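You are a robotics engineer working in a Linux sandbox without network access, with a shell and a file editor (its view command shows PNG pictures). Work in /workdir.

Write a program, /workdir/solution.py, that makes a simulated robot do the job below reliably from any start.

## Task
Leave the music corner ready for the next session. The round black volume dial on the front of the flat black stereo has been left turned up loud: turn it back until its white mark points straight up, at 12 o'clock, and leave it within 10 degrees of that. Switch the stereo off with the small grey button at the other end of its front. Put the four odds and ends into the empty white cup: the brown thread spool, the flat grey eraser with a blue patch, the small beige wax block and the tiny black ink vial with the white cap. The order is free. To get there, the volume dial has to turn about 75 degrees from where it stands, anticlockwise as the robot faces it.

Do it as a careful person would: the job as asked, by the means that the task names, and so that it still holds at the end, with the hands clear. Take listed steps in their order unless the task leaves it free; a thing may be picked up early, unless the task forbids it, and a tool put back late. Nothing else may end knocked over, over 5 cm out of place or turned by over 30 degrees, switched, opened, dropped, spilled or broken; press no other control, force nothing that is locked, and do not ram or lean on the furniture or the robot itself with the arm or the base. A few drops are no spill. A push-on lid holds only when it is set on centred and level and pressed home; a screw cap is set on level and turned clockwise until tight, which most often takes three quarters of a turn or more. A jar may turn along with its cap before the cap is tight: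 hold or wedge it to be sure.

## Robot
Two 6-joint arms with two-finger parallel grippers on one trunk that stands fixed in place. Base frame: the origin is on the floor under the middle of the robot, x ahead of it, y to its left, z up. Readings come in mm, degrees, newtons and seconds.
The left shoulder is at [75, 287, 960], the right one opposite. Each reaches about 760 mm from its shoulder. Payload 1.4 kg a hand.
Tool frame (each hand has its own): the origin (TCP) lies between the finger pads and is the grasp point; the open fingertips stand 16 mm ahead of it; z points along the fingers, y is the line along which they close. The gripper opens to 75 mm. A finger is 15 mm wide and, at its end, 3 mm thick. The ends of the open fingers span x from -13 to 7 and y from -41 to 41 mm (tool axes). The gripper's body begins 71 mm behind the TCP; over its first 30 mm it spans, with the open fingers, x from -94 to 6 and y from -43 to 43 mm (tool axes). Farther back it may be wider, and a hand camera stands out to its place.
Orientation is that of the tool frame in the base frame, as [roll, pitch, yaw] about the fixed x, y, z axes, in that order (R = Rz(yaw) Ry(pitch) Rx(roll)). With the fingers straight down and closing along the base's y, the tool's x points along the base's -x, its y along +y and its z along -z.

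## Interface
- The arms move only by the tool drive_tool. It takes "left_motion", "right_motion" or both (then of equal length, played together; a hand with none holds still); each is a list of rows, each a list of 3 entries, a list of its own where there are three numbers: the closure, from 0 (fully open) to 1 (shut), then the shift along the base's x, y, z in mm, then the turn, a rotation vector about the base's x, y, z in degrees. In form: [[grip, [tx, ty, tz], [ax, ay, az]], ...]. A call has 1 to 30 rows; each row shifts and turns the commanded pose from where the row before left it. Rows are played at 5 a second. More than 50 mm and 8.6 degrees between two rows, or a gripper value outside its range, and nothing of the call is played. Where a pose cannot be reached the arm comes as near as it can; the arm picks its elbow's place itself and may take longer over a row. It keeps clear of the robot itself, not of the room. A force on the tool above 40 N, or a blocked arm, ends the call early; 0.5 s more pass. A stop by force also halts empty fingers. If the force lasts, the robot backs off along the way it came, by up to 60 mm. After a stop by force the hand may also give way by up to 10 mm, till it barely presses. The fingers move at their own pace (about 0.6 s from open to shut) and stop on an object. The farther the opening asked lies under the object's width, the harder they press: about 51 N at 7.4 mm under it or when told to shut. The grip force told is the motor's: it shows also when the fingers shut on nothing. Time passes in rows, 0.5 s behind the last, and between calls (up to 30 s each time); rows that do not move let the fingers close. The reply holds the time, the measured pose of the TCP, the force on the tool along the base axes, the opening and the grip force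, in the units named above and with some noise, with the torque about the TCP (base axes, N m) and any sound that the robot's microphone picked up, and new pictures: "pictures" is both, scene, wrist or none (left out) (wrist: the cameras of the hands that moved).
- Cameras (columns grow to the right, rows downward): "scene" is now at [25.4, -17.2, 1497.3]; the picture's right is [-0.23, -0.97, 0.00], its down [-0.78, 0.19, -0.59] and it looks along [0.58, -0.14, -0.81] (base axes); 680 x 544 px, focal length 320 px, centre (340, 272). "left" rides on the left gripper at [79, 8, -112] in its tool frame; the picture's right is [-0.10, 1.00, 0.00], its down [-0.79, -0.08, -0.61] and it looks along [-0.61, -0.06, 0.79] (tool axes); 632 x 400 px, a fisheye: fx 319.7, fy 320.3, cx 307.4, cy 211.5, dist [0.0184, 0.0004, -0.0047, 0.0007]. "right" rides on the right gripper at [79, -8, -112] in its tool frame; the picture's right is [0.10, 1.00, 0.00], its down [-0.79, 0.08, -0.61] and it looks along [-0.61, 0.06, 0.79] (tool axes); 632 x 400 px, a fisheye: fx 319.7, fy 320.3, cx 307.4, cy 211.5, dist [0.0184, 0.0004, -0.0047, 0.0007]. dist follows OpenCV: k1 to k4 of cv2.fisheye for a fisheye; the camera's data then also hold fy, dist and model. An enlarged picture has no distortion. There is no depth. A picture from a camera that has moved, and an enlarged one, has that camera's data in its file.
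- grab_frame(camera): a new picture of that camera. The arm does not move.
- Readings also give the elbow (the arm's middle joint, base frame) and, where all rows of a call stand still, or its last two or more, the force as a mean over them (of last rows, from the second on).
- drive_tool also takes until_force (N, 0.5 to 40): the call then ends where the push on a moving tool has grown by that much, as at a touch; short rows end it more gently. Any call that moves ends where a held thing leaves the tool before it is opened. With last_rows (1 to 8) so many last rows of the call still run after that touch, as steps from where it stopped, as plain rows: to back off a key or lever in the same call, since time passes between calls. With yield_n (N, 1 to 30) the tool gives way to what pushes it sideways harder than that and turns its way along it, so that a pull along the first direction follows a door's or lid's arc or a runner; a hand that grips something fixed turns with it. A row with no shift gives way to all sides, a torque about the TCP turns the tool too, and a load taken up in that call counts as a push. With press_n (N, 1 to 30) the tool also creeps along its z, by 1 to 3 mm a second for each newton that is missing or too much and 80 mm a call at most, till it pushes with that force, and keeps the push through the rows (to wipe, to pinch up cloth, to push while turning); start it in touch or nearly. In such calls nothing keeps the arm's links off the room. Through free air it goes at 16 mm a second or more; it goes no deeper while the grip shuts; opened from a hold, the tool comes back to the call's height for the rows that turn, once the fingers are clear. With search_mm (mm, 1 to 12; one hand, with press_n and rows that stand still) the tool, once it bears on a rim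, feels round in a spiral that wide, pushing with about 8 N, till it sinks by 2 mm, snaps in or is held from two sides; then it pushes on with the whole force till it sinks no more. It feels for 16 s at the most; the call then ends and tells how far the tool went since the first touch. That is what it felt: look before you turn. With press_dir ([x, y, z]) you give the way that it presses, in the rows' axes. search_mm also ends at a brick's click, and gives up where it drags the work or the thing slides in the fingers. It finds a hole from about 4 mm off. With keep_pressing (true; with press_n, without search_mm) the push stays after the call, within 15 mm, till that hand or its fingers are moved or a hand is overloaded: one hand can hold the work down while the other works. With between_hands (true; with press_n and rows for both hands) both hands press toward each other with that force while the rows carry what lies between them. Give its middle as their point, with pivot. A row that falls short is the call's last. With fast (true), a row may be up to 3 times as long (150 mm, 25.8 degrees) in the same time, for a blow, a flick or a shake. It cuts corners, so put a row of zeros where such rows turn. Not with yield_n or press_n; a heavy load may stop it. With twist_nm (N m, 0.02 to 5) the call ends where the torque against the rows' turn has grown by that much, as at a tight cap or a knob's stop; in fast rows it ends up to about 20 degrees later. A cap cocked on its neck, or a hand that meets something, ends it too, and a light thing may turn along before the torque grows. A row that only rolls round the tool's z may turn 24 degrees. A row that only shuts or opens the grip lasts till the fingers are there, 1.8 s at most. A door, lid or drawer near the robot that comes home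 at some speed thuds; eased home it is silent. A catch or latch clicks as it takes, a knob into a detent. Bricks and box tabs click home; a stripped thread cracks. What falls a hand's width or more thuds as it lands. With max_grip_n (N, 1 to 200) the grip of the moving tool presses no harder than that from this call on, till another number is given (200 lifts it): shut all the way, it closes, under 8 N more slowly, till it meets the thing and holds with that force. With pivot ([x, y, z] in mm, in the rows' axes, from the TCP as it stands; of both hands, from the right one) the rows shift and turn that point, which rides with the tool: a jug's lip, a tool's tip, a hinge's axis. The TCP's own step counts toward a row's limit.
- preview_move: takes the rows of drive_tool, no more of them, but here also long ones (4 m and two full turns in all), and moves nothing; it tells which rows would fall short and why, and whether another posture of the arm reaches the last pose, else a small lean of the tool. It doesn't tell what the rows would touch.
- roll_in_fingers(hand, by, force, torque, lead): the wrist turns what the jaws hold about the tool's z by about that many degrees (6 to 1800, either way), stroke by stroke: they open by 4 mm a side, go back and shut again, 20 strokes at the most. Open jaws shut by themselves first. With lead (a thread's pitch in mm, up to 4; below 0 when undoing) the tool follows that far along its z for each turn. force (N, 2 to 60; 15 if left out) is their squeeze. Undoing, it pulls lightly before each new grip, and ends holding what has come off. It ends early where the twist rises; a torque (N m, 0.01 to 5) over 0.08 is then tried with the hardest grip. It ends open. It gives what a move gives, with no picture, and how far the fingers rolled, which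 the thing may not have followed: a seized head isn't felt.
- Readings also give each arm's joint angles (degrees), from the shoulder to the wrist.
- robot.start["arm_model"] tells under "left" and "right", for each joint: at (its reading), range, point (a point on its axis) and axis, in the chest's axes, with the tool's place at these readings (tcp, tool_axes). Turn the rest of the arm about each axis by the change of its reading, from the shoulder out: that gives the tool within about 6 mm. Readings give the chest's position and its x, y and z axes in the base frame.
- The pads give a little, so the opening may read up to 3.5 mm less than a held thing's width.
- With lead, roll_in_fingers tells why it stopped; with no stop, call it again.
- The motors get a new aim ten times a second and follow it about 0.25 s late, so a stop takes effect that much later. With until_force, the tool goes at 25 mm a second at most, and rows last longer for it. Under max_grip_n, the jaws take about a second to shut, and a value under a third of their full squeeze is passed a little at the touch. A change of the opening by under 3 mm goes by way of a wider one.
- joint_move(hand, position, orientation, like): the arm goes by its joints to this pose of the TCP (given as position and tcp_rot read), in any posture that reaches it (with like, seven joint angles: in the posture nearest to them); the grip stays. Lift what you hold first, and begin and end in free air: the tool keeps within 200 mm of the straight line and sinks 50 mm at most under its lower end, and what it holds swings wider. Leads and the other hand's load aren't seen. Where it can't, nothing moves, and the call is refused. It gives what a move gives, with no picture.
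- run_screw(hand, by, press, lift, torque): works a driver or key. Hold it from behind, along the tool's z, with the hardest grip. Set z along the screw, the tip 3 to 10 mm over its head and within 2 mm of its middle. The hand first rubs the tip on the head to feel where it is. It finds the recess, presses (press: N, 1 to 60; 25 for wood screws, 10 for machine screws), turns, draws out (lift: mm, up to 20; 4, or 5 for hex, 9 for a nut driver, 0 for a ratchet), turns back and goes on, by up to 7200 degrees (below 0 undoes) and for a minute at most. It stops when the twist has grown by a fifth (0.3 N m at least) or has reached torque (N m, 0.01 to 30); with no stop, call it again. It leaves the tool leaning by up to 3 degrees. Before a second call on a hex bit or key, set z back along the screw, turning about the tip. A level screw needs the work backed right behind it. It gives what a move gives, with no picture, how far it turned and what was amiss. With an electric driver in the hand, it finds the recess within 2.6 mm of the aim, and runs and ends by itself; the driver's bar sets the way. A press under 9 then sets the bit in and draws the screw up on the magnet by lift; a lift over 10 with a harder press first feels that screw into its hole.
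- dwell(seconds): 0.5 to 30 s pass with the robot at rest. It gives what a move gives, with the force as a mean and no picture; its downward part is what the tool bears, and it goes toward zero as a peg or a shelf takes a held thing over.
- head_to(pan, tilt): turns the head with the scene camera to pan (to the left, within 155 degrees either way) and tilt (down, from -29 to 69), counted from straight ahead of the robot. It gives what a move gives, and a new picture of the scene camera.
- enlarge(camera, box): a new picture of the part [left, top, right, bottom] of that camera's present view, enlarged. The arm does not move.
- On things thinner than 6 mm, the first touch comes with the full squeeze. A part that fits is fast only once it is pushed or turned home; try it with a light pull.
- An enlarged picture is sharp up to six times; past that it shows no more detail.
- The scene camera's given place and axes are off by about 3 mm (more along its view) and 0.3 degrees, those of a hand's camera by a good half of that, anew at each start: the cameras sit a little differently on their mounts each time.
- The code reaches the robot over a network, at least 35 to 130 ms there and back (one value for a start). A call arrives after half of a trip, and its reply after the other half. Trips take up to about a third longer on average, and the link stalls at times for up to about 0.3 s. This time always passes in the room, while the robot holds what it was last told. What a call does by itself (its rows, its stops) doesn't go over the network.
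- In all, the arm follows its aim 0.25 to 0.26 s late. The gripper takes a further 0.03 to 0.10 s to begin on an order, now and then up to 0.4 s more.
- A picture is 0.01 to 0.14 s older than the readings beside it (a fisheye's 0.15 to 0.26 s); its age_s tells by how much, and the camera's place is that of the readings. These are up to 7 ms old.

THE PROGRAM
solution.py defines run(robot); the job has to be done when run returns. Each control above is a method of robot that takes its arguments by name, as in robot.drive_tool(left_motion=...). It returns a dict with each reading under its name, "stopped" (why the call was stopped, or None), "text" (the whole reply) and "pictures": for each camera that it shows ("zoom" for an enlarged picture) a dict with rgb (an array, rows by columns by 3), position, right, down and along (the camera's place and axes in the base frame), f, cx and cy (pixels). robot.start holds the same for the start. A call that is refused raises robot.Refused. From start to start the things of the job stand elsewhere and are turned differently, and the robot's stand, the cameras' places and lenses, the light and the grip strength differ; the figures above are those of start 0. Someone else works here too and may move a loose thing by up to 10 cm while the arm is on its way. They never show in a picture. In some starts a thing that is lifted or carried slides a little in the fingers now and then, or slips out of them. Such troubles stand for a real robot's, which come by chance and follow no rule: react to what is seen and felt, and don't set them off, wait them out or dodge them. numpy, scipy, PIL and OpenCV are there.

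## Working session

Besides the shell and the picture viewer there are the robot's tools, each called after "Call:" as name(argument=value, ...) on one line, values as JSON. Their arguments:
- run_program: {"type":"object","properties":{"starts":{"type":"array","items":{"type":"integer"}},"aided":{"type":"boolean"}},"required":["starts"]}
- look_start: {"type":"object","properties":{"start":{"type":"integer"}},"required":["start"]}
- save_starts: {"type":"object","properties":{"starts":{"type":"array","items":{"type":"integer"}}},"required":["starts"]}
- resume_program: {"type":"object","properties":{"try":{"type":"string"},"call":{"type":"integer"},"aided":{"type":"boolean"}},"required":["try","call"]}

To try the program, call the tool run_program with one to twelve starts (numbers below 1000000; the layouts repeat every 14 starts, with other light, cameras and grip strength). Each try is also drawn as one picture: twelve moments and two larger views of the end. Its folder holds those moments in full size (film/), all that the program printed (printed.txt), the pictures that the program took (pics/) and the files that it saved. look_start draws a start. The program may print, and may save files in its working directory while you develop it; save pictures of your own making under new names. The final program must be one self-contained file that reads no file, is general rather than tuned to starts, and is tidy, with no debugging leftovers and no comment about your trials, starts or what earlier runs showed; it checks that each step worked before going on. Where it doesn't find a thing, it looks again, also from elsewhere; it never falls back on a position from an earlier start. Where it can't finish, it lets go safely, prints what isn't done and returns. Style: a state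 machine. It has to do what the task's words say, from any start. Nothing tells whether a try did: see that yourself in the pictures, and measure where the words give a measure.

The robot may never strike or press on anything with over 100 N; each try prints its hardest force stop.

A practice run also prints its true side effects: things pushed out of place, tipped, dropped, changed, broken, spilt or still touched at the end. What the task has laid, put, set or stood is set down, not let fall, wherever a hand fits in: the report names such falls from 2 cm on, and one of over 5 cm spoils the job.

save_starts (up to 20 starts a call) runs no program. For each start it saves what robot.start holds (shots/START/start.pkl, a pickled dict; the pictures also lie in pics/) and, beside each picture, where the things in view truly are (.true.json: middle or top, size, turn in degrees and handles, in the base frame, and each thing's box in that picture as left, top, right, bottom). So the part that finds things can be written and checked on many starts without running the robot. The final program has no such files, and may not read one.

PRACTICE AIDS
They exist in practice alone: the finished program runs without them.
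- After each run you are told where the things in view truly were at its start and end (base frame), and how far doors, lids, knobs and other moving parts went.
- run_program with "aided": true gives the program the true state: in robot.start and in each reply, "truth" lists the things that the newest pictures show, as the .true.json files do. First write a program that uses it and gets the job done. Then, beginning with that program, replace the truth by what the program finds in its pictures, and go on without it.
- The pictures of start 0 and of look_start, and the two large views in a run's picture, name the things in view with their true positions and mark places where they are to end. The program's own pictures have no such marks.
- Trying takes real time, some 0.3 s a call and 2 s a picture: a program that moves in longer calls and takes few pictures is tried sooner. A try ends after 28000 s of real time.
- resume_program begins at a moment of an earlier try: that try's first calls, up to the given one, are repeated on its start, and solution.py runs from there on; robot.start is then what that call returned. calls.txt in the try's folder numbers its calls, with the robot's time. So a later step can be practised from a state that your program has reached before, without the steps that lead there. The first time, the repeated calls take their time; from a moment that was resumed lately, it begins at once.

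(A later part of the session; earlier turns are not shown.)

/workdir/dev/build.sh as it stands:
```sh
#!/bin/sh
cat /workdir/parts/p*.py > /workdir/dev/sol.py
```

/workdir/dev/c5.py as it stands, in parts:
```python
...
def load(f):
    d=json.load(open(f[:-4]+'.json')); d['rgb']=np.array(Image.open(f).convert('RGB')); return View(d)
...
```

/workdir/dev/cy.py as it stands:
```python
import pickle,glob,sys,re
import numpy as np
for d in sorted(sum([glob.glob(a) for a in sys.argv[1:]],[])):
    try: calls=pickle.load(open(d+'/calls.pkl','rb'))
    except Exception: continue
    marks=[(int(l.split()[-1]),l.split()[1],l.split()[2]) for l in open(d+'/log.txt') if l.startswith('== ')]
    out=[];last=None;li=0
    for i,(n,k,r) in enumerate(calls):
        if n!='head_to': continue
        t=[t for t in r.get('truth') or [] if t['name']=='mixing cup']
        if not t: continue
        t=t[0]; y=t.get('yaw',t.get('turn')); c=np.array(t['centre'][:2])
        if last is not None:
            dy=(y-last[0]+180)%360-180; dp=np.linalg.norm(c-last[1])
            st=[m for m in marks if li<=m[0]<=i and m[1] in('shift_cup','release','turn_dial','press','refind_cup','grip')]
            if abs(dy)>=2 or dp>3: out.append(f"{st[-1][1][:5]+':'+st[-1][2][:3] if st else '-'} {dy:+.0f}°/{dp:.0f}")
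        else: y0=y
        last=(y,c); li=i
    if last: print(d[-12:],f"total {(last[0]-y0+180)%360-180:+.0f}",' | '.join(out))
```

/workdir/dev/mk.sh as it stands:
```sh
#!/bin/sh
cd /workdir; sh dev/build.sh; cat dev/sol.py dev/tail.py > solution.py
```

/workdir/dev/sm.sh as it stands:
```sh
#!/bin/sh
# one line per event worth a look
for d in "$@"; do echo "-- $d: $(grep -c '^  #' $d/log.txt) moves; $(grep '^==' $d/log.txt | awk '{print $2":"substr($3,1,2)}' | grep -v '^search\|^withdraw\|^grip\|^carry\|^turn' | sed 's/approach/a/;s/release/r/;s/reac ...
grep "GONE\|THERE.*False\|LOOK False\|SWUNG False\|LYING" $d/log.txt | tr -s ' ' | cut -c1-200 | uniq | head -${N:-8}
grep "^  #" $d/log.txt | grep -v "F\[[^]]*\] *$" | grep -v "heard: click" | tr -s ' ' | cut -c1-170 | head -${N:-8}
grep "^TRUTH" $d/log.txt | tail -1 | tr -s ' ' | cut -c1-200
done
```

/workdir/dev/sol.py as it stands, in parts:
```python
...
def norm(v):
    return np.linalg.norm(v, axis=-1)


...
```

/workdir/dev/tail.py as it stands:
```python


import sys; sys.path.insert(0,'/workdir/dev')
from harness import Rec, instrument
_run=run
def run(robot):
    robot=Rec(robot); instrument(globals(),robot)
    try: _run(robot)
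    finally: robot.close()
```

```bash
cd /workdir; cp dev/final_v2.py solution.py; N=12 sh dev/sm.sh runs/025_*; cd dev; python3 cy.py '../runs/025*'; cd ../runs/024_start230; ls pics | grep png | sed 's/.png//' | tr '\n' ' '; echo; awk '{printf "%s:%s:%s ", $1,$2,substr($4,1,2)}' calls.txt; echo; cat pics/011_right.json | head -c 600
```

```text
-- runs/025_start230: 164 moves; a:wa r:wa SH:sp a:sp r:sp a:vi r:vi a:er r:er d:di p:bu finish:bu 
LOOK False [1.7 2.1 4.2] [ 3.7 3.2 -7.4]
TRUTH cup(T[557 -75 796]) wax(T[547 -81 787]) spool(T[568 -54 782]) vial(T[575 -83 781]) eraser(T[566 -73 814] t20) dial(T[ 741 -118 786] now -0.1)
-- runs/025_start233: 194 moves; a:wa r:wa a:sp r:sp a:vi r:vi a:er r:er refind_cup:er r:er SH:di d:di d:di p:bu finish:bu 
LOOK False [-0.5 -0.8 -4.2] [-5.2 4.3 2. ]
TRUTH cup(T[ 525 -172 796]) wax(T[ 502 -184 788]) spool(T[ 514 -151 782]) vial(T[ 531 -184 775] t97) eraser(T[ 536 -167 784] t45) dial(T[ 670 -118 786] now 2.0)
025_start230 total +2 shift:spo +2°/12
025_start233 total +2 relea:via -1°/4 | shift:dia +3°/24
000_left 000_right 000_scene 003_scene 004_zoom 005_zoom 006_zoom 011_right 016_right 027_right 032_right 048_scene 049_zoom 050_zoom 051_zoom 057_right 061_right 081_scene 082_zoom 083_zoom 084_zoom 089_right 094_right 106_right 110_right 125_scene 126_zoom 127_zoom 128_zoom 132_right 137_right 148_right 153_right 165_scene 166_zoom 167_zoom 168_zoom 172_right 177_right 186_right 190_right 200_scene 201_zoom 202_zoom 203_zoom 204_zoom 207_zoom 209_right 212_right 248_scene 249_zoom 250_zoom 251_zoom 252_zoom 255_zoom 257_right 260_right 274_scene 275_zoom 276_zoom 277_zoom 278_zoom 279_zoom 282_zoom 284_left 287_left 299_scene 300_zoom 301_zoom 302_zoom 
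1:2.1:dr 2:4.8:dr 3:5.9:he 4:6.1:en 5:6.7:en 6:6.9:en 7:10.1:dr 8:13.3:dr 9:14.4:dw 10:14.6:gr 11:17.3:dr 12:18.5:dr 13:19.6:dw 14:19.8:gr 15:22.0:dr 16:23.1:dr 17:24.1:dr 18:24.9:dr 19:28.1:dr 20:31.0:dr 21:33.1:dr 22:34.2:dw 23:34.4:gr 24:36.8:dr 25:37.6:dr 26:38.7:dw 27:38.9:gr 28:41.1:dr 29:42.0:dr 30:42.8:dr 31:43.6:dr 32:44.4:dr 33:45.3:dr 34:46.1:dr 35:46.9:dr 36:47.8:dr 37:49.0:dr 38:51.1:dr 39:55.3:dr 40:56.4:he 41:56.6:en 42:57.0:en 43:57.2:en 44:68.8:dr 45:72.9:dr 46:74.0:dw 47:74.1:gr 48:76.4:dr 49:77.3:dr 50:78.5:dw 51:78.6:gr 52:81.0:dr 53:82.0:dr 54:83.0:dr 55:83.9:dr 56:86.5:dr 57:87.5:dr 58:88.5:dr 59:89.3:dr 60:90.2:dr 61:91.0:dr 62:91.8:dr 63:92.7:dr 64:93.9:dr 65:95.7:dr 66:99.0:dr 67:100.1:he 68:100.2:en 69:100.8:en 70:101.0:en 71:103.8:dr 72:109.2:dr 73:110.3:dw 74:110.5:gr 75:113.3:dr 76:114.5:dr 77:115.7:dw 78:115.8:gr 79:118.0:dr 80:118.8:dr 81:119.9:dr 82:120.9:dr 83:121.7:dr 84:123.9:dr 85:127.0:dr 86:131.4:dr 87:132.5:dw 88:132.6:gr 89:135.1:dr 90:136.1:dr 91:137.2:dw 92:137.3:gr 93:139.4:dr 94:140.2:dr 95:141.0:dr 96:141.9:dr 97:142.7:dr 98:143.6:dr 99:144.4:dr 100:145.2:dr 101:146.0:dr 102:147.3:dr 103:149.3:dr 104:154.0:dr 105:155.2:he 106:155.3:en 107:155.8:en 108:156.0:en 109:159.8:dr 110:162.0:dr 111:163.2:dw 112:163.3:gr 113:165.7:dr 114:166.9:dr 115:168.0:dw 116:168.1:gr 117:170.4:dr 118:171.4:dr 119:172.4:dr 120:173.4:dr 121:174.3:dr 122:177.3:dr 123:180.5:dr 124:184.4:dr 125:185.6:dw 126:185.7:gr 127:188.2:dr 128:189.2:dr 129:190.3:dw 130:190.5:gr 131:192.7:dr 132:193.5:dr 133:194.3:dr 134:195.2:dr 135:196.0:dr 136:196.8:dr 137:197.6:dr 138:198.9:dr 139:200.9:dr 140:205.1:dr 141:206.3:he 142:206.4:en 143:207.0:en 144:207.2:en 145:209.6:dr 146:215.5:dr 147:216.7:dw 148:216.8:gr 149:219.1:dr 150:220.6:dr 151:221.7:dw 152:221.8:gr 153:223.9:dr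 154:225.0:dr 155:225.8:dr 156:228.8:dr 157:232.1:dr 158:236.4:dr 159:237.5:dw 160:237.6:gr 161:239.9:dr 162:241.0:dr 163:242.1:dw 164:242.2:gr 165:244.3:dr 166:245.2:dr 167:246.0:dr 168:246.8:dr 169:247.7:dr 170:248.7:dr 171:250.5:dr 172:255.2:dr 173:256.3:he 174:256.4:en 175:257.0:en 176:257.2:en 177:258.3:en 178:259.6:dr 179:264.9:dr 180:265.0:en 181:266.1:dw 182:266.2:gr 183:268.4:dr 184:269.5:dw 185:269.6:gr 186:271.5:dr 187:272.3:dr 188:273.2:dr 189:274.0:dr 190:275.0:dr 191:275.8:dr 192:276.7:dr 193:278.7:dr 194:280.2:dr 195:281.5:dr 196:282.9:dr 197:284.9:dr 198:286.4:dr 199:287.6:dr 200:289.0:dr 201:291.1:dr 202:292.5:dr 203:293.5:dr 204:294.5:dr 205:295.4:dr 206:296.2:dr 207:297.2:dr 208:299.2:dr 209:300.7:dr 210:301.9:dr 211:303.3:dr 212:305.4:dr 213:307.3:dr 214:308.5:dr 215:309.9:dr 216:312.1:dr 217:317.7:dr 218:318.8:he 219:319.0:en 220:319.4:en 221:319.6:en 222:320.7:en 223:321.8:dr 224:327.2:dr 225:327.3:en 226:328.5:dw 227:328.6:gr 228:330.7:dr 229:331.8:dw 230:331.9:gr 231:333.8:dr 232:334.6:dr 233:335.5:dr 234:336.3:dr 235:337.2:dr 236:338.1:dr 237:340.1:dr 238:341.5:dr 239:342.7:dr 240:344.1:dr 241:346.2:dr 242:351.4:dr 243:352.5:he 244:352.7:en 245:353.1:en 246:353.3:en 247:354.3:en 248:354.4:en 249:359.9:dr 250:366.2:dr 251:366.3:en 252:367.5:dw 253:367.6:gr 254:369.4:dr 255:370.5:dw 256:370.6:gr 257:371.6:dr 258:372.4:dr 259:373.3:dr 260:374.1:dr 261:374.9:dr 262:375.8:dr 263:376.6:dr 264:378.0:dr 265:380.2:dr 266:386.2:dr 267:387.3:he 268:387.4:en 269:387.8:en 270:388.1:en 
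{"position": [347.1, -172.3, 937.0], "right": [-0.0605, 0.9971, -0.0466], "down": [0.4126, 0.0675, 0.9084], "along": [0.9089, 0.0357, -0.4154], "f": 319.7, "cx": 307.4, "cy": 211.5, "fy": 320.3, "dist": [0.0184, 0.0004, -0.0047, 0.0007], "model": "fisheye", "age_s": 0.229}
```

View /workdir/dev/o_230.png

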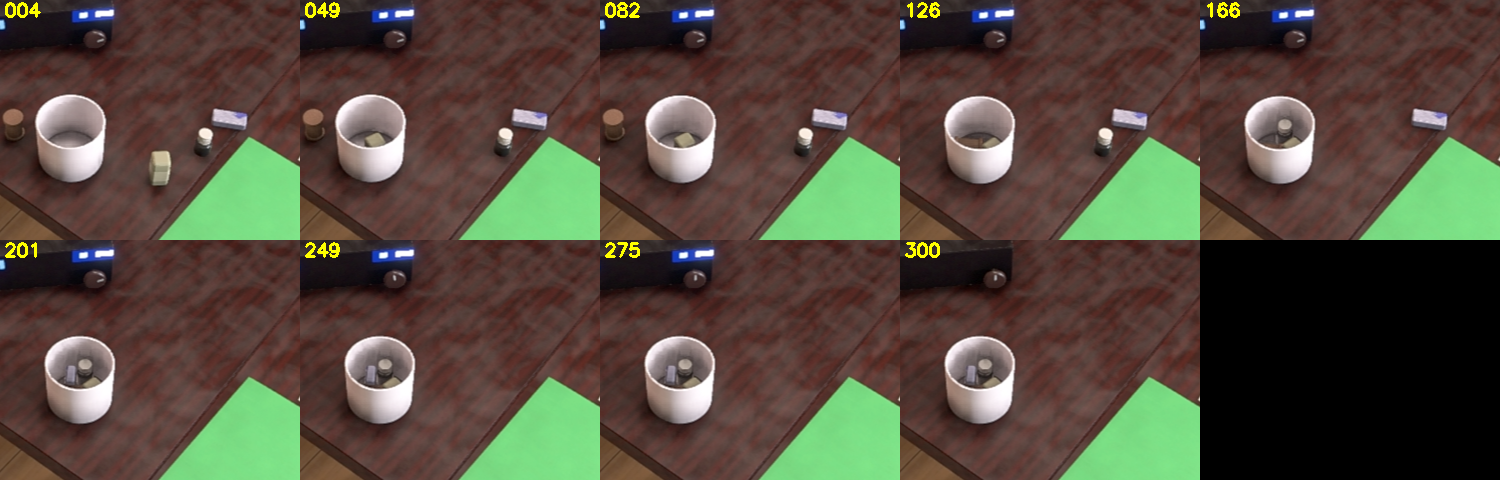

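```bash
cd /workdir; sed -n '/== reach_dial/,/== withdraw/p' runs/025_start230/log.txt | tr -s ' ' | cut -c1-150; grep "PLAN dial" runs/025_start230/log.txt
```

```text
== reach_dial dial call 180
FAR [752.4 229.2 786. ]
 #182 r n2 g0.40 d[0. 0. 0.] -> [ 238.2 -347.4 980.2] w45.3 G0.0 F[1.2 0.4 0.5] 
 #183 r n23 g0.40 d[480.6 212.6 -97. ] -> [ 715. -136.4 886. ] w45.3 G0.0 F[-4.5 -1. 2.2] 
FAR [752.6 229.2 786. ]
LOOK True [ 1.7 2.2 -1.6] [ 4.5 -4.5 -11.4]
 #187 r n2 g0.40 d[ 0. -0.5 -43.9] -> [ 719.2 -135.8 849.9] w45.3 G0.1 F[-4. 0. 2.9] 
LOOK True [ 1.6 2.2 -1.6] [ 3.9 -2.7 -11. ]
 #190 r n1 g0.40 d[ 0.6 -1.7 -15.4] -> [ 718.5 -135.9 831. ] w45.3 G0.1 F[0.2 0. 0.8] 
 #191 r n1 g0.40 d[-1.3 1. -6. ] -> [ 718.5 -135.2 827.3] w45.3 G0.0 F[-0.2 0.1 2.2] 
 #192 r n1 g0.40 d[-1.3 0.4 -3.7] -> [ 716.2 -135.7 821.5] w45.3 G0.0 F[-10.2 -0.8 3.5] 
SETTLED [-0.6 -1.1 -0.8]
== turn_dial dial call 192
 #193 r n1 g0.40 d[ 3.5 4.5 -4.2] -> [ 718. -132.5 812.9] w45.3 G0.2 F[-10.3 -2.2 1.9] 
 #194 r n1 g0.40 d[ 5.1 5.7 -2.2] -> [ 723.9 -126. 814.1] w45.3 G0.0 F[-10. -2. 2.3] 
 #195 r n1 g0.40 d[ 2.5 3.1 -6. ] -> [ 726.3 -122.1 806.9] w45.3 G0.0 F[-11.8 -2.4 2.3] 
 #196 r n1 g0.40 d[ 3. 3. -4.2] -> [ 729.6 -119.6 803.4] w45.3 G0.0 F[-9.4 -1.4 3.5] 
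ADVANCED miss [ 0.2 -0.4 0.7] lag [ 1.5 -2.7 7.4] 
 #197 r n2 g1.00 d[0. 0. 0.] -> [ 729.6 -117.4 803.1] w31.2 G16.3 F[-4.7 -0.8 0.8] 
 #198 r n4 g1.00 d[0. 1.7 0.5] -> [ 731.3 -115.4 802.7] w31.2 G16.3 F[-17.2 -3.7 1.8] 
SWUNG True off [1.9 3.8 0. ] rot [-14.4 -1.1 -0.6] w 31.2 ['60.7']
 #200 r n2 g0.40 d[0. 0. 0.] -> [ 730.9 -115.8 802.8] w45.4 G0.1 F[-9.6 -2.4 1.1] 
 #201 r n4 g0.40 d[-0. -1.5 -0.5] -> [ 730. -118.9 799.2] w45.0 G0.1 F[1.9 0.7 0.7] 
SWUNG True off [ 0.6 0.3 -3.5] rot [-0.1 -0.6 -0.2] w 45.0 ['60.7']
 #203 r n1 g0.40 d[-0.4 -0.2 2.6] -> [ 729.3 -116.9 799. ] w45.1 G0.0 F[-2.4 0.2 1.9] 
 #204 r n1 g0.40 d[ 0.1 -1.7 2.8] -> [ 729.8 -118.9 799.6] w45.0 G0.1 F[ 9.6 2.3 -2.1] 
 #205 r n1 g0.40 d[-0.3 -0.2 2.3] -> [ 729.8 -119.1 799.8] w45.3 G0.0 F[ 9.4 2.4 -3. ] 
SETTLED [ 0.4 0.1 -2.9]
 #206 r n2 g1.00 d[0. 0. 0.] -> [ 728.6 -117.8 799.7] w31.3 G17.4 F[3.1 0.4 0.5] 
 #207 r n4 g1.00 d[0. 0.8 0.8] -> [ 730.3 -117. 800. ] w31.2 G16.8 F[3.2 1.3 0.1] 
SWUNG True off [ 0.9 2.2 -2.7] rot [-14.7 -0.9 -0.5] w 31.2 ['45.6']
 #209 r n2 g0.40 d[0. 0. 0.] -> [ 728.1 -117. 800.4] w45.3 G0.1 F[-2.8 -0.9 -0.6] 
 #210 r n4 g0.40 d[-0. -0.8 -0.8] -> [ 727.3 -120.8 800.3] w45.3 G0.1 F[5.2 1.2 0.1] 
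SWUNG True off [-2.1 -1.6 -2.4] rot [-0.5 0.4 -0.3] w 45.3 ['45.6']
SETTLED [-2.1 -1.6 -2.4]
 #212 r n2 g1.00 d[0. 0. 0.] -> [ 725.9 -117.7 799.3] w31.6 G16.8 F[6.5 0.3 0. ] 
 #213 r n4 g1.00 d[0. 0.7 0.8] -> [ 727.4 -117.2 798.9] w31.6 G16.4 F[-10.8 -2. 0. ] 
SWUNG True off [-2. 2. -3.8] rot [-14.7 0.1 -0.4] w 31.6 ['30.2']
 #215 r n2 g0.40 d[0. 0. 0.] -> [ 727.4 -117.3 801.1] w45.2 G0.0 F[-6.1 -0.4 -0.7] 
 #216 r n4 g0.40 d[-0. -1. -0.9] -> [ 727.8 -120.7 800.4] w45.2 G0.0 F[ 8.4 0.8 -1.9] 
SWUNG True off [-1.6 -1.5 -2.3] rot [-0.4 0.1 0.2] w 45.2 ['30.2']
SETTLED [-1.6 -1.5 -2.3]
 #218 r n2 g1.00 d[0. 0. 0.] -> [ 727.6 -117.7 799.9] w31.6 G16.5 F[6.6 1.9 0.9] 
 #219 r n4 g1.00 d[0. 0.9 0.7] -> [ 729.2 -117. 800.4] w31.6 G16.2 F[6.9 1.8 0.4] 
SWUNG True off [-0.2 2.2 -2.3] rot [-14.9 -0.7 -0.6] w 31.6 ['14.3']
 #221 r n2 g0.40 d[0. 0. 0.] -> [ 727.3 -117.4 799.9] w44.8 G0.1 F[-5.1 -1.3 -0.7] 
 #222 r n4 g0.40 d[-0. -0.7 -0.9] -> [ 727.3 -120.3 799.3] w44.1 G0.0 F[11.5 1.9 -1.3] 
SWUNG True off [-2.1 -1.1 -3.4] rot [-0.2 0.5 0. ] w 44.1 ['14.3']
 #224 r n1 g0.40 d[1.6 0.8 2.5] -> [ 727.3 -120. 800.7] w44.5 G0.1 F[-1.1 -1.5 -1. ] 
SETTLED [-2.1 -0.8 -2. ]
 #225 r n2 g1.00 d[0. 0. 0.] -> [ 728.2 -119.1 803.1] w31.3 G16.5 F[-8.6 -1. 0.7] 
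 #226 r n4 g1.00 d[0. 1.8 1. ] -> [ 730.8 -115.7 804.2] w31.3 G17.1 F[12. 3.2 -0.2] 
SWUNG True off [1.4 3.5 1.5] rot [-14.6 -0.2 -0.6] w 31.3 ['-0.1']
 #228 r n2 g0.40 d[0. 0. 0.] -> [ 730.8 -116.6 803.4] w45.5 G0.1 F[ 4.4 1.2 -0.4] 
 #229 r n4 g0.40 d[-12.9 -9.7 30.9] -> [ 714.1 -125.4 827.5] w45.5 G0.0 F[12.4 3.7 -2.7] 
== withdraw dial call 229
PLAN dial reach_dial right [ 733.3 -121.2  792.2] [ 6. 55. 24.] gap 13 open 45 
```

```bash
cd /workdir/dev; cat > fmax.py <<'E'
import pickle,glob,sys
import numpy as np
rows=[]
for d in sorted(sum([glob.glob(a) for a in sys.argv[1:]],[])):
    try: calls=pickle.load(open(d+'/calls.pkl','rb'))
    except Exception: continue
    marks=[(int(l.split()[-1]),l.split()[1],l.split()[2]) for l in open(d+'/log.txt') if l.startswith('== ')]
    best=(0,)
    for i,(n,k,r) in enumerate(calls):
        for h in('left','right'):
            if h+'_motion' in k:
                f=np.linalg.norm(r[h+'_ft_force'])
                st=[m for m in marks if m[0]<=i]
                if f>best[0] or r['stopped'] and 'force' in str(r['stopped']): best=(round(f),i+1,h,st[-1][1:] if st else '',r[h+'_ft_force'],r[h+'_joint angles'][2:4],r['stopped'])
    rows.append((d[-12:],int(d.split('start')[1])%14,*best))
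for r in sorted(rows,key=lambda r:-r[2])[:14]: print(*r)
E
python3 fmax.py '../runs/01[7-9]*' '../runs/02[015]*'
```

```text
020_start171 3 25 281 right ('turn_dial', 'dial') [-22.7, -6.1, 7.8] [0.0, 39.9] None
018_start151 11 21 373 right ('turn_dial', 'dial') [-19.5, -5.7, 3.4] [0.0, 44.3] None
020_start179 11 20 178 right ('turn_dial', 'dial') [-18.2, -4.7, 5.8] [0.0, 44.7] None
018_start153 13 19 472 right ('turn_dial', 'dial') [-16.8, -9.8, 0.1] [0.0, 45.5] None
020_start168 0 19 271 right ('turn_dial', 'dial') [-17.3, -8.0, 1.6] [0.0, 38.5] None
017_start136 10 18 228 right ('turn_dial', 'dial') [-17.6, -3.0, 4.3] [0.0, 44.8] None
017_start138 12 18 226 right ('turn_dial', 'dial') [-16.1, -7.2, 0.3] [0.0, 36.9] None
019_start154 0 18 366 right ('turn_dial', 'dial') [-17.3, -5.3, -0.3] [0.0, 41.3] None
019_start157 3 18 355 right ('turn_dial', 'dial') [-17.3, -3.7, 3.0] [0.0, 32.1] None
019_start162 8 18 498 right ('turn_dial', 'dial') [14.9, 9.1, -3.9] [0.0, 40.9] None
020_start174 6 18 262 right ('turn_dial', 'dial') [-17.7, -3.0, 1.9] [0.0, 42.8] None
020_start178 10 18 194 right ('turn_dial', 'dial') [-16.9, -3.7, 4.6] [0.0, 44.3] None
021_start181 13 18 369 right ('turn_dial', 'dial') [-15.7, -9.0, 0.3] [0.0, 47.5] None
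025_start230 6 18 198 right ('turn_dial', 'dial') [-17.2, -3.7, 1.8] [0.0, 39.8] None
```

```bash
cd /workdir; cat > solution.py <<'E'
def run(robot):
    s = robot.start
    print(s.get("stopped"), "|", s["right_position"], s["right_tcp_rot"], s["right_ft_force"], s["right_opening"], s["right_grasp_force"])
    print([l for l in s["text"].split("\n") if ":" not in l or "stop" in l or "heard" in l])
E
```

```text
(no output)
```

Call:
resume_program(try="024_start230", call=203)

```text
start 230: the program ran to its end; ended at 293 s after 0 calls; force stops 0; side effects: none; picture: runs/026_start230/film.png
truly, at the start (base frame, mm): thread spool middle [601.0, 7.0, 778.0], turned -45.0 degrees; mixing cup middle [557.0, -63.0, 796.0], turned -148.0 degrees; eraser middle [587.0, -280.0, 766.0], turned 162.0 degrees; wax block middle [508.0, -168.0, 783.0], turned 86.0 degrees; ink vial middle [545.0, -233.0, 777.0], turned -45.0 degrees; volume dial middle [741.0, -118.0, 786.0], turned to 75.0 degrees (shut -120.0, open 120.0); craft foam sheet middle [424.0, -269.0, 761.0]; craft foam sheet middle [304.0, -389.0, 761.0]; vial cap middle [545.0, -233.0, 793.0], turned -45.0 degrees; blank pulpboard coaster middle [520.0, -421.0, 761.0], turned -40.0 degrees; ink pad middle [439.0, -495.0, 767.0], turned -45.0 degrees; rubber stamp middle [389.0, -551.0, 799.0], turned -35.0 degrees
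truly, at the end (base frame, mm): thread spool middle [547.0, -60.0, 777.0], turned -41.0 degrees; mixing cup middle [555.0, -75.0, 796.0], turned -144.0 degrees; eraser middle [573.0, -75.0, 786.0], turned 139.0 degrees; volume dial middle [741.0, -118.0, 786.0], turned to 30.8 degrees (shut -120.0, open 120.0); stereo power button middle [750.0, 227.0, 786.0], slid to -0.0 (shut 0.0, open 4.0); stereo receiver middle [880.0, 53.0, 796.0], turned -90.0 degrees; craft foam sheet middle [424.0, -269.0, 761.0]; blank pulpboard coaster middle [520.0, -421.0, 761.0], turned -40.0 degrees; left hutch drawer middle [1106.0, -223.0, 797.0], slid to 0.0 (shut 0.0, open 130.0); pastel tin middle [1098.0, -143.0, 986.0], turned -45.0 degrees; paste jar middle [785.0, -529.0, 899.0], turned -17.0 degrees; gel medium jar middle [883.0, -511.0, 901.0], turned -17.0 degrees; jar lid middle [785.0, -529.0, 925.0], turned -17.0 degrees; gesso jar middle [794.0, -523.0, 960.0], turned -17.0 degrees; paint bottle middle [723.0, -537.0, 944.0], turned -17.0 degrees; jar lid middle [883.0, -511.0, 928.0], turned -17.0 degrees
truly, parts that move: volume dial turns from -120 (shut) to 120 (open) degrees: 75 at the start, 30.8 to 75.5 on the way, 30.8 at the end; left hutch drawer slides from 0 (shut) to 130 (open) mm: 0 at the start, 0 to 0 on the way, 0 at the end; stereo power button slides from 0 (shut) to 4 (open) mm: -0 at the start, -0 to -0 on the way, -0 at the end
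None | [730.5, -118.3, 801.7] [142.7, 45.5, 155.0] [-7.7, -0.7, 0.9] 45.3 0.1
[]
```

Call:
resume_program(try="024_start230", call=213)

```text
start 230: the program ran to its end; ended at 307 s after 0 calls; force stops 0; side effects: stereo volume is still touched; picture: runs/027_start230/film.png
truly, at the start (base frame, mm): thread spool middle [601.0, 7.0, 778.0], turned -45.0 degrees; mixing cup middle [557.0, -63.0, 796.0], turned -148.0 degrees; eraser middle [587.0, -280.0, 766.0], turned 162.0 degrees; wax block middle [508.0, -168.0, 783.0], turned 86.0 degrees; ink vial middle [545.0, -233.0, 777.0], turned -45.0 degrees; volume dial middle [741.0, -118.0, 786.0], turned to 75.0 degrees (shut -120.0, open 120.0); craft foam sheet middle [424.0, -269.0, 761.0]; craft foam sheet middle [304.0, -389.0, 761.0]; vial cap middle [545.0, -233.0, 793.0], turned -45.0 degrees; blank pulpboard coaster middle [520.0, -421.0, 761.0], turned -40.0 degrees; ink pad middle [439.0, -495.0, 767.0], turned -45.0 degrees; rubber stamp middle [389.0, -551.0, 799.0], turned -35.0 degrees
truly, at the end (base frame, mm): mixing cup middle [555.0, -75.0, 796.0], turned -144.0 degrees; eraser middle [573.0, -75.0, 786.0], turned 139.0 degrees; volume dial middle [741.0, -118.0, 786.0], turned to 4.8 degrees (shut -120.0, open 120.0); stereo power button middle [750.0, 227.0, 786.0], slid to -0.0 (shut 0.0, open 4.0); stereo receiver middle [880.0, 53.0, 796.0], turned -90.0 degrees; craft foam sheet middle [424.0, -269.0, 761.0]; blank pulpboard coaster middle [520.0, -421.0, 761.0], turned -40.0 degrees; left hutch drawer middle [1106.0, -223.0, 797.0], slid to 0.0 (shut 0.0, open 130.0); pastel tin middle [1098.0, -143.0, 986.0], turned -45.0 degrees; paste jar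 middle [785.0, -529.0, 899.0], turned -17.0 degrees; gel medium jar middle [883.0, -511.0, 901.0], turned -17.0 degrees; jar lid middle [785.0, -529.0, 925.0], turned -17.0 degrees; gesso jar middle [794.0, -523.0, 960.0], turned -17.0 degrees; paint bottle middle [723.0, -537.0, 944.0], turned -17.0 degrees; jar lid middle [883.0, -511.0, 928.0], turned -17.0 degrees
truly, parts that move: volume dial turns from -120 (shut) to 120 (open) degrees: 75 at the start, 4.8 to 75 on the way, 4.8 at the end; stereo power button slides from 0 (shut) to 4 (open) mm: -0 at the start, -0 to -0 on the way, -0 at the end; left hutch drawer slides from 0 (shut) to 130 (open) mm: 0 at the start, 0 to 0 on the way, 0 at the end
None | [728.4, -119.7, 804.6] [142.5, 45.5, 154.7] [-14.2, -1.7, -0.2] 31.3 16.9
[]
```

Call:
resume_program(try="024_start230", call=204)

```text
start 230: the program ran to its end; ended at 295 s after 0 calls; force stops 0; side effects: none; picture: runs/028_start230/film.png
truly, at the start (base frame, mm): thread spool middle [601.0, 7.0, 778.0], turned -45.0 degrees; mixing cup middle [557.0, -63.0, 796.0], turned -148.0 degrees; eraser middle [587.0, -280.0, 766.0], turned 162.0 degrees; wax block middle [508.0, -168.0, 783.0], turned 86.0 degrees; ink vial middle [545.0, -233.0, 777.0], turned -45.0 degrees; volume dial middle [741.0, -118.0, 786.0], turned to 75.0 degrees (shut -120.0, open 120.0); craft foam sheet middle [424.0, -269.0, 761.0]; craft foam sheet middle [304.0, -389.0, 761.0]; vial cap middle [545.0, -233.0, 793.0], turned -45.0 degrees; blank pulpboard coaster middle [520.0, -421.0, 761.0], turned -40.0 degrees; ink pad middle [439.0, -495.0, 767.0], turned -45.0 degrees; rubber stamp middle [389.0, -551.0, 799.0], turned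 -35.0 degrees
truly, at the end (base frame, mm): mixing cup middle [555.0, -75.0, 796.0], turned -144.0 degrees; eraser middle [573.0, -75.0, 786.0], turned 139.0 degrees; volume dial middle [741.0, -118.0, 786.0], turned to 30.8 degrees (shut -120.0, open 120.0); stereo power button middle [750.0, 227.0, 786.0], slid to -0.0 (shut 0.0, open 4.0); stereo receiver middle [880.0, 53.0, 796.0], turned -90.0 degrees; craft foam sheet middle [424.0, -269.0, 761.0]; blank pulpboard coaster middle [520.0, -421.0, 761.0], turned -40.0 degrees; left hutch drawer middle [1106.0, -223.0, 797.0], slid to 0.0 (shut 0.0, open 130.0); pastel tin middle [1098.0, -143.0, 986.0], turned -45.0 degrees; paste jar middle [785.0, -529.0, 899.0], turned -17.0 degrees; gel medium jar middle [883.0, -511.0, 901.0], turned -17.0 degrees; jar lid middle [785.0, -529.0, 925.0], turned -17.0 degrees; gesso jar middle [794.0, -523.0, 960.0], turned -17.0 degrees; paint bottle middle [723.0, -537.0, 944.0], turned -17.0 degrees; jar lid middle [883.0, -511.0, 928.0], turned -17.0 degrees; paint bottle middle [836.0, -545.0, 904.0], turned -17.0 degrees
truly, parts that move: volume dial turns from -120 (shut) to 120 (open) degrees: 75 at the start, 30.8 to 75 on the way, 30.8 at the end; stereo power button slides from 0 (shut) to 4 (open) mm: -0 at the start, -0 to -0 on the way, -0 at the end; left hutch drawer slides from 0 (shut) to 130 (open) mm: 0 at the start, 0 to 0 on the way, 0 at the end
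None | [730.9, -120.3, 800.8] [125.9, 38.2, 144.3] [8.8, 1.6, -0.5] 45.1 0.1
[]
```

Call:
resume_program(try="024_start230", call=263)

```text
start 230: the program ran to its end; ended at 376 s after 0 calls; force stops 0; side effects: stereo power is still touched; picture: runs/029_start230/film.png
truly, at the start (base frame, mm): thread spool middle [601.0, 7.0, 778.0], turned -45.0 degrees; mixing cup middle [557.0, -63.0, 796.0], turned -148.0 degrees; eraser middle [587.0, -280.0, 766.0], turned 162.0 degrees; wax block middle [508.0, -168.0, 783.0], turned 86.0 degrees; ink vial middle [545.0, -233.0, 777.0], turned -45.0 degrees; volume dial middle [741.0, -118.0, 786.0], turned to 75.0 degrees (shut -120.0, open 120.0); craft foam sheet middle [424.0, -269.0, 761.0]; craft foam sheet middle [304.0, -389.0, 761.0]; vial cap middle [545.0, -233.0, 793.0], turned -45.0 degrees; blank pulpboard coaster middle [520.0, -421.0, 761.0], turned -40.0 degrees; ink pad middle [439.0, -495.0, 767.0], turned -45.0 degrees; rubber stamp middle [389.0, -551.0, 799.0], turned -35.0 degrees
truly, at the end (base frame, mm): mixing cup middle [555.0, -75.0, 796.0], turned -144.0 degrees; eraser middle [573.0, -75.0, 786.0], turned 139.0 degrees; volume dial middle [741.0, -118.0, 786.0], turned to 13.9 degrees (shut -120.0, open 120.0); stereo receiver middle [880.0, 53.0, 796.0], turned -90.0 degrees; craft foam sheet middle [304.0, -389.0, 761.0]; craft foam sheet middle [424.0, -269.0, 761.0]; baren middle [74.0, -527.0, 790.0], turned -45.0 degrees; rubber stamp middle [389.0, -551.0, 799.0], turned -35.0 degrees; ink pad middle [439.0, -495.0, 767.0], turned -45.0 degrees; blank pulpboard coaster middle [520.0, -421.0, 761.0], turned -40.0 degrees; paper sheet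 middle [267.0, -660.0, 760.0]; stereo cord middle [1139.0, 138.0, 783.0]
truly, parts that move: volume dial turns from -120 (shut) to 120 (open) degrees: 75 at the start, 4.7 to 75 on the way, 13.9 at the end; stereo power button slides from 0 (shut) to 4 (open) mm: -0 at the start, -0 to 3.7 on the way, 3.7 at the end; left hutch drawer slides from 0 (shut) to 130 (open) mm: 0 at the start, 0 to 0 on the way, 0 at the end
None | [237.0, -347.0, 980.3] [168.7, 6.9, 153.0] [2.1, -0.5, 1.3] 45.6 0.0
['heard: click']
```

```bash
cd /workdir; sh dev/mk.sh
```

```text
(no output)
```

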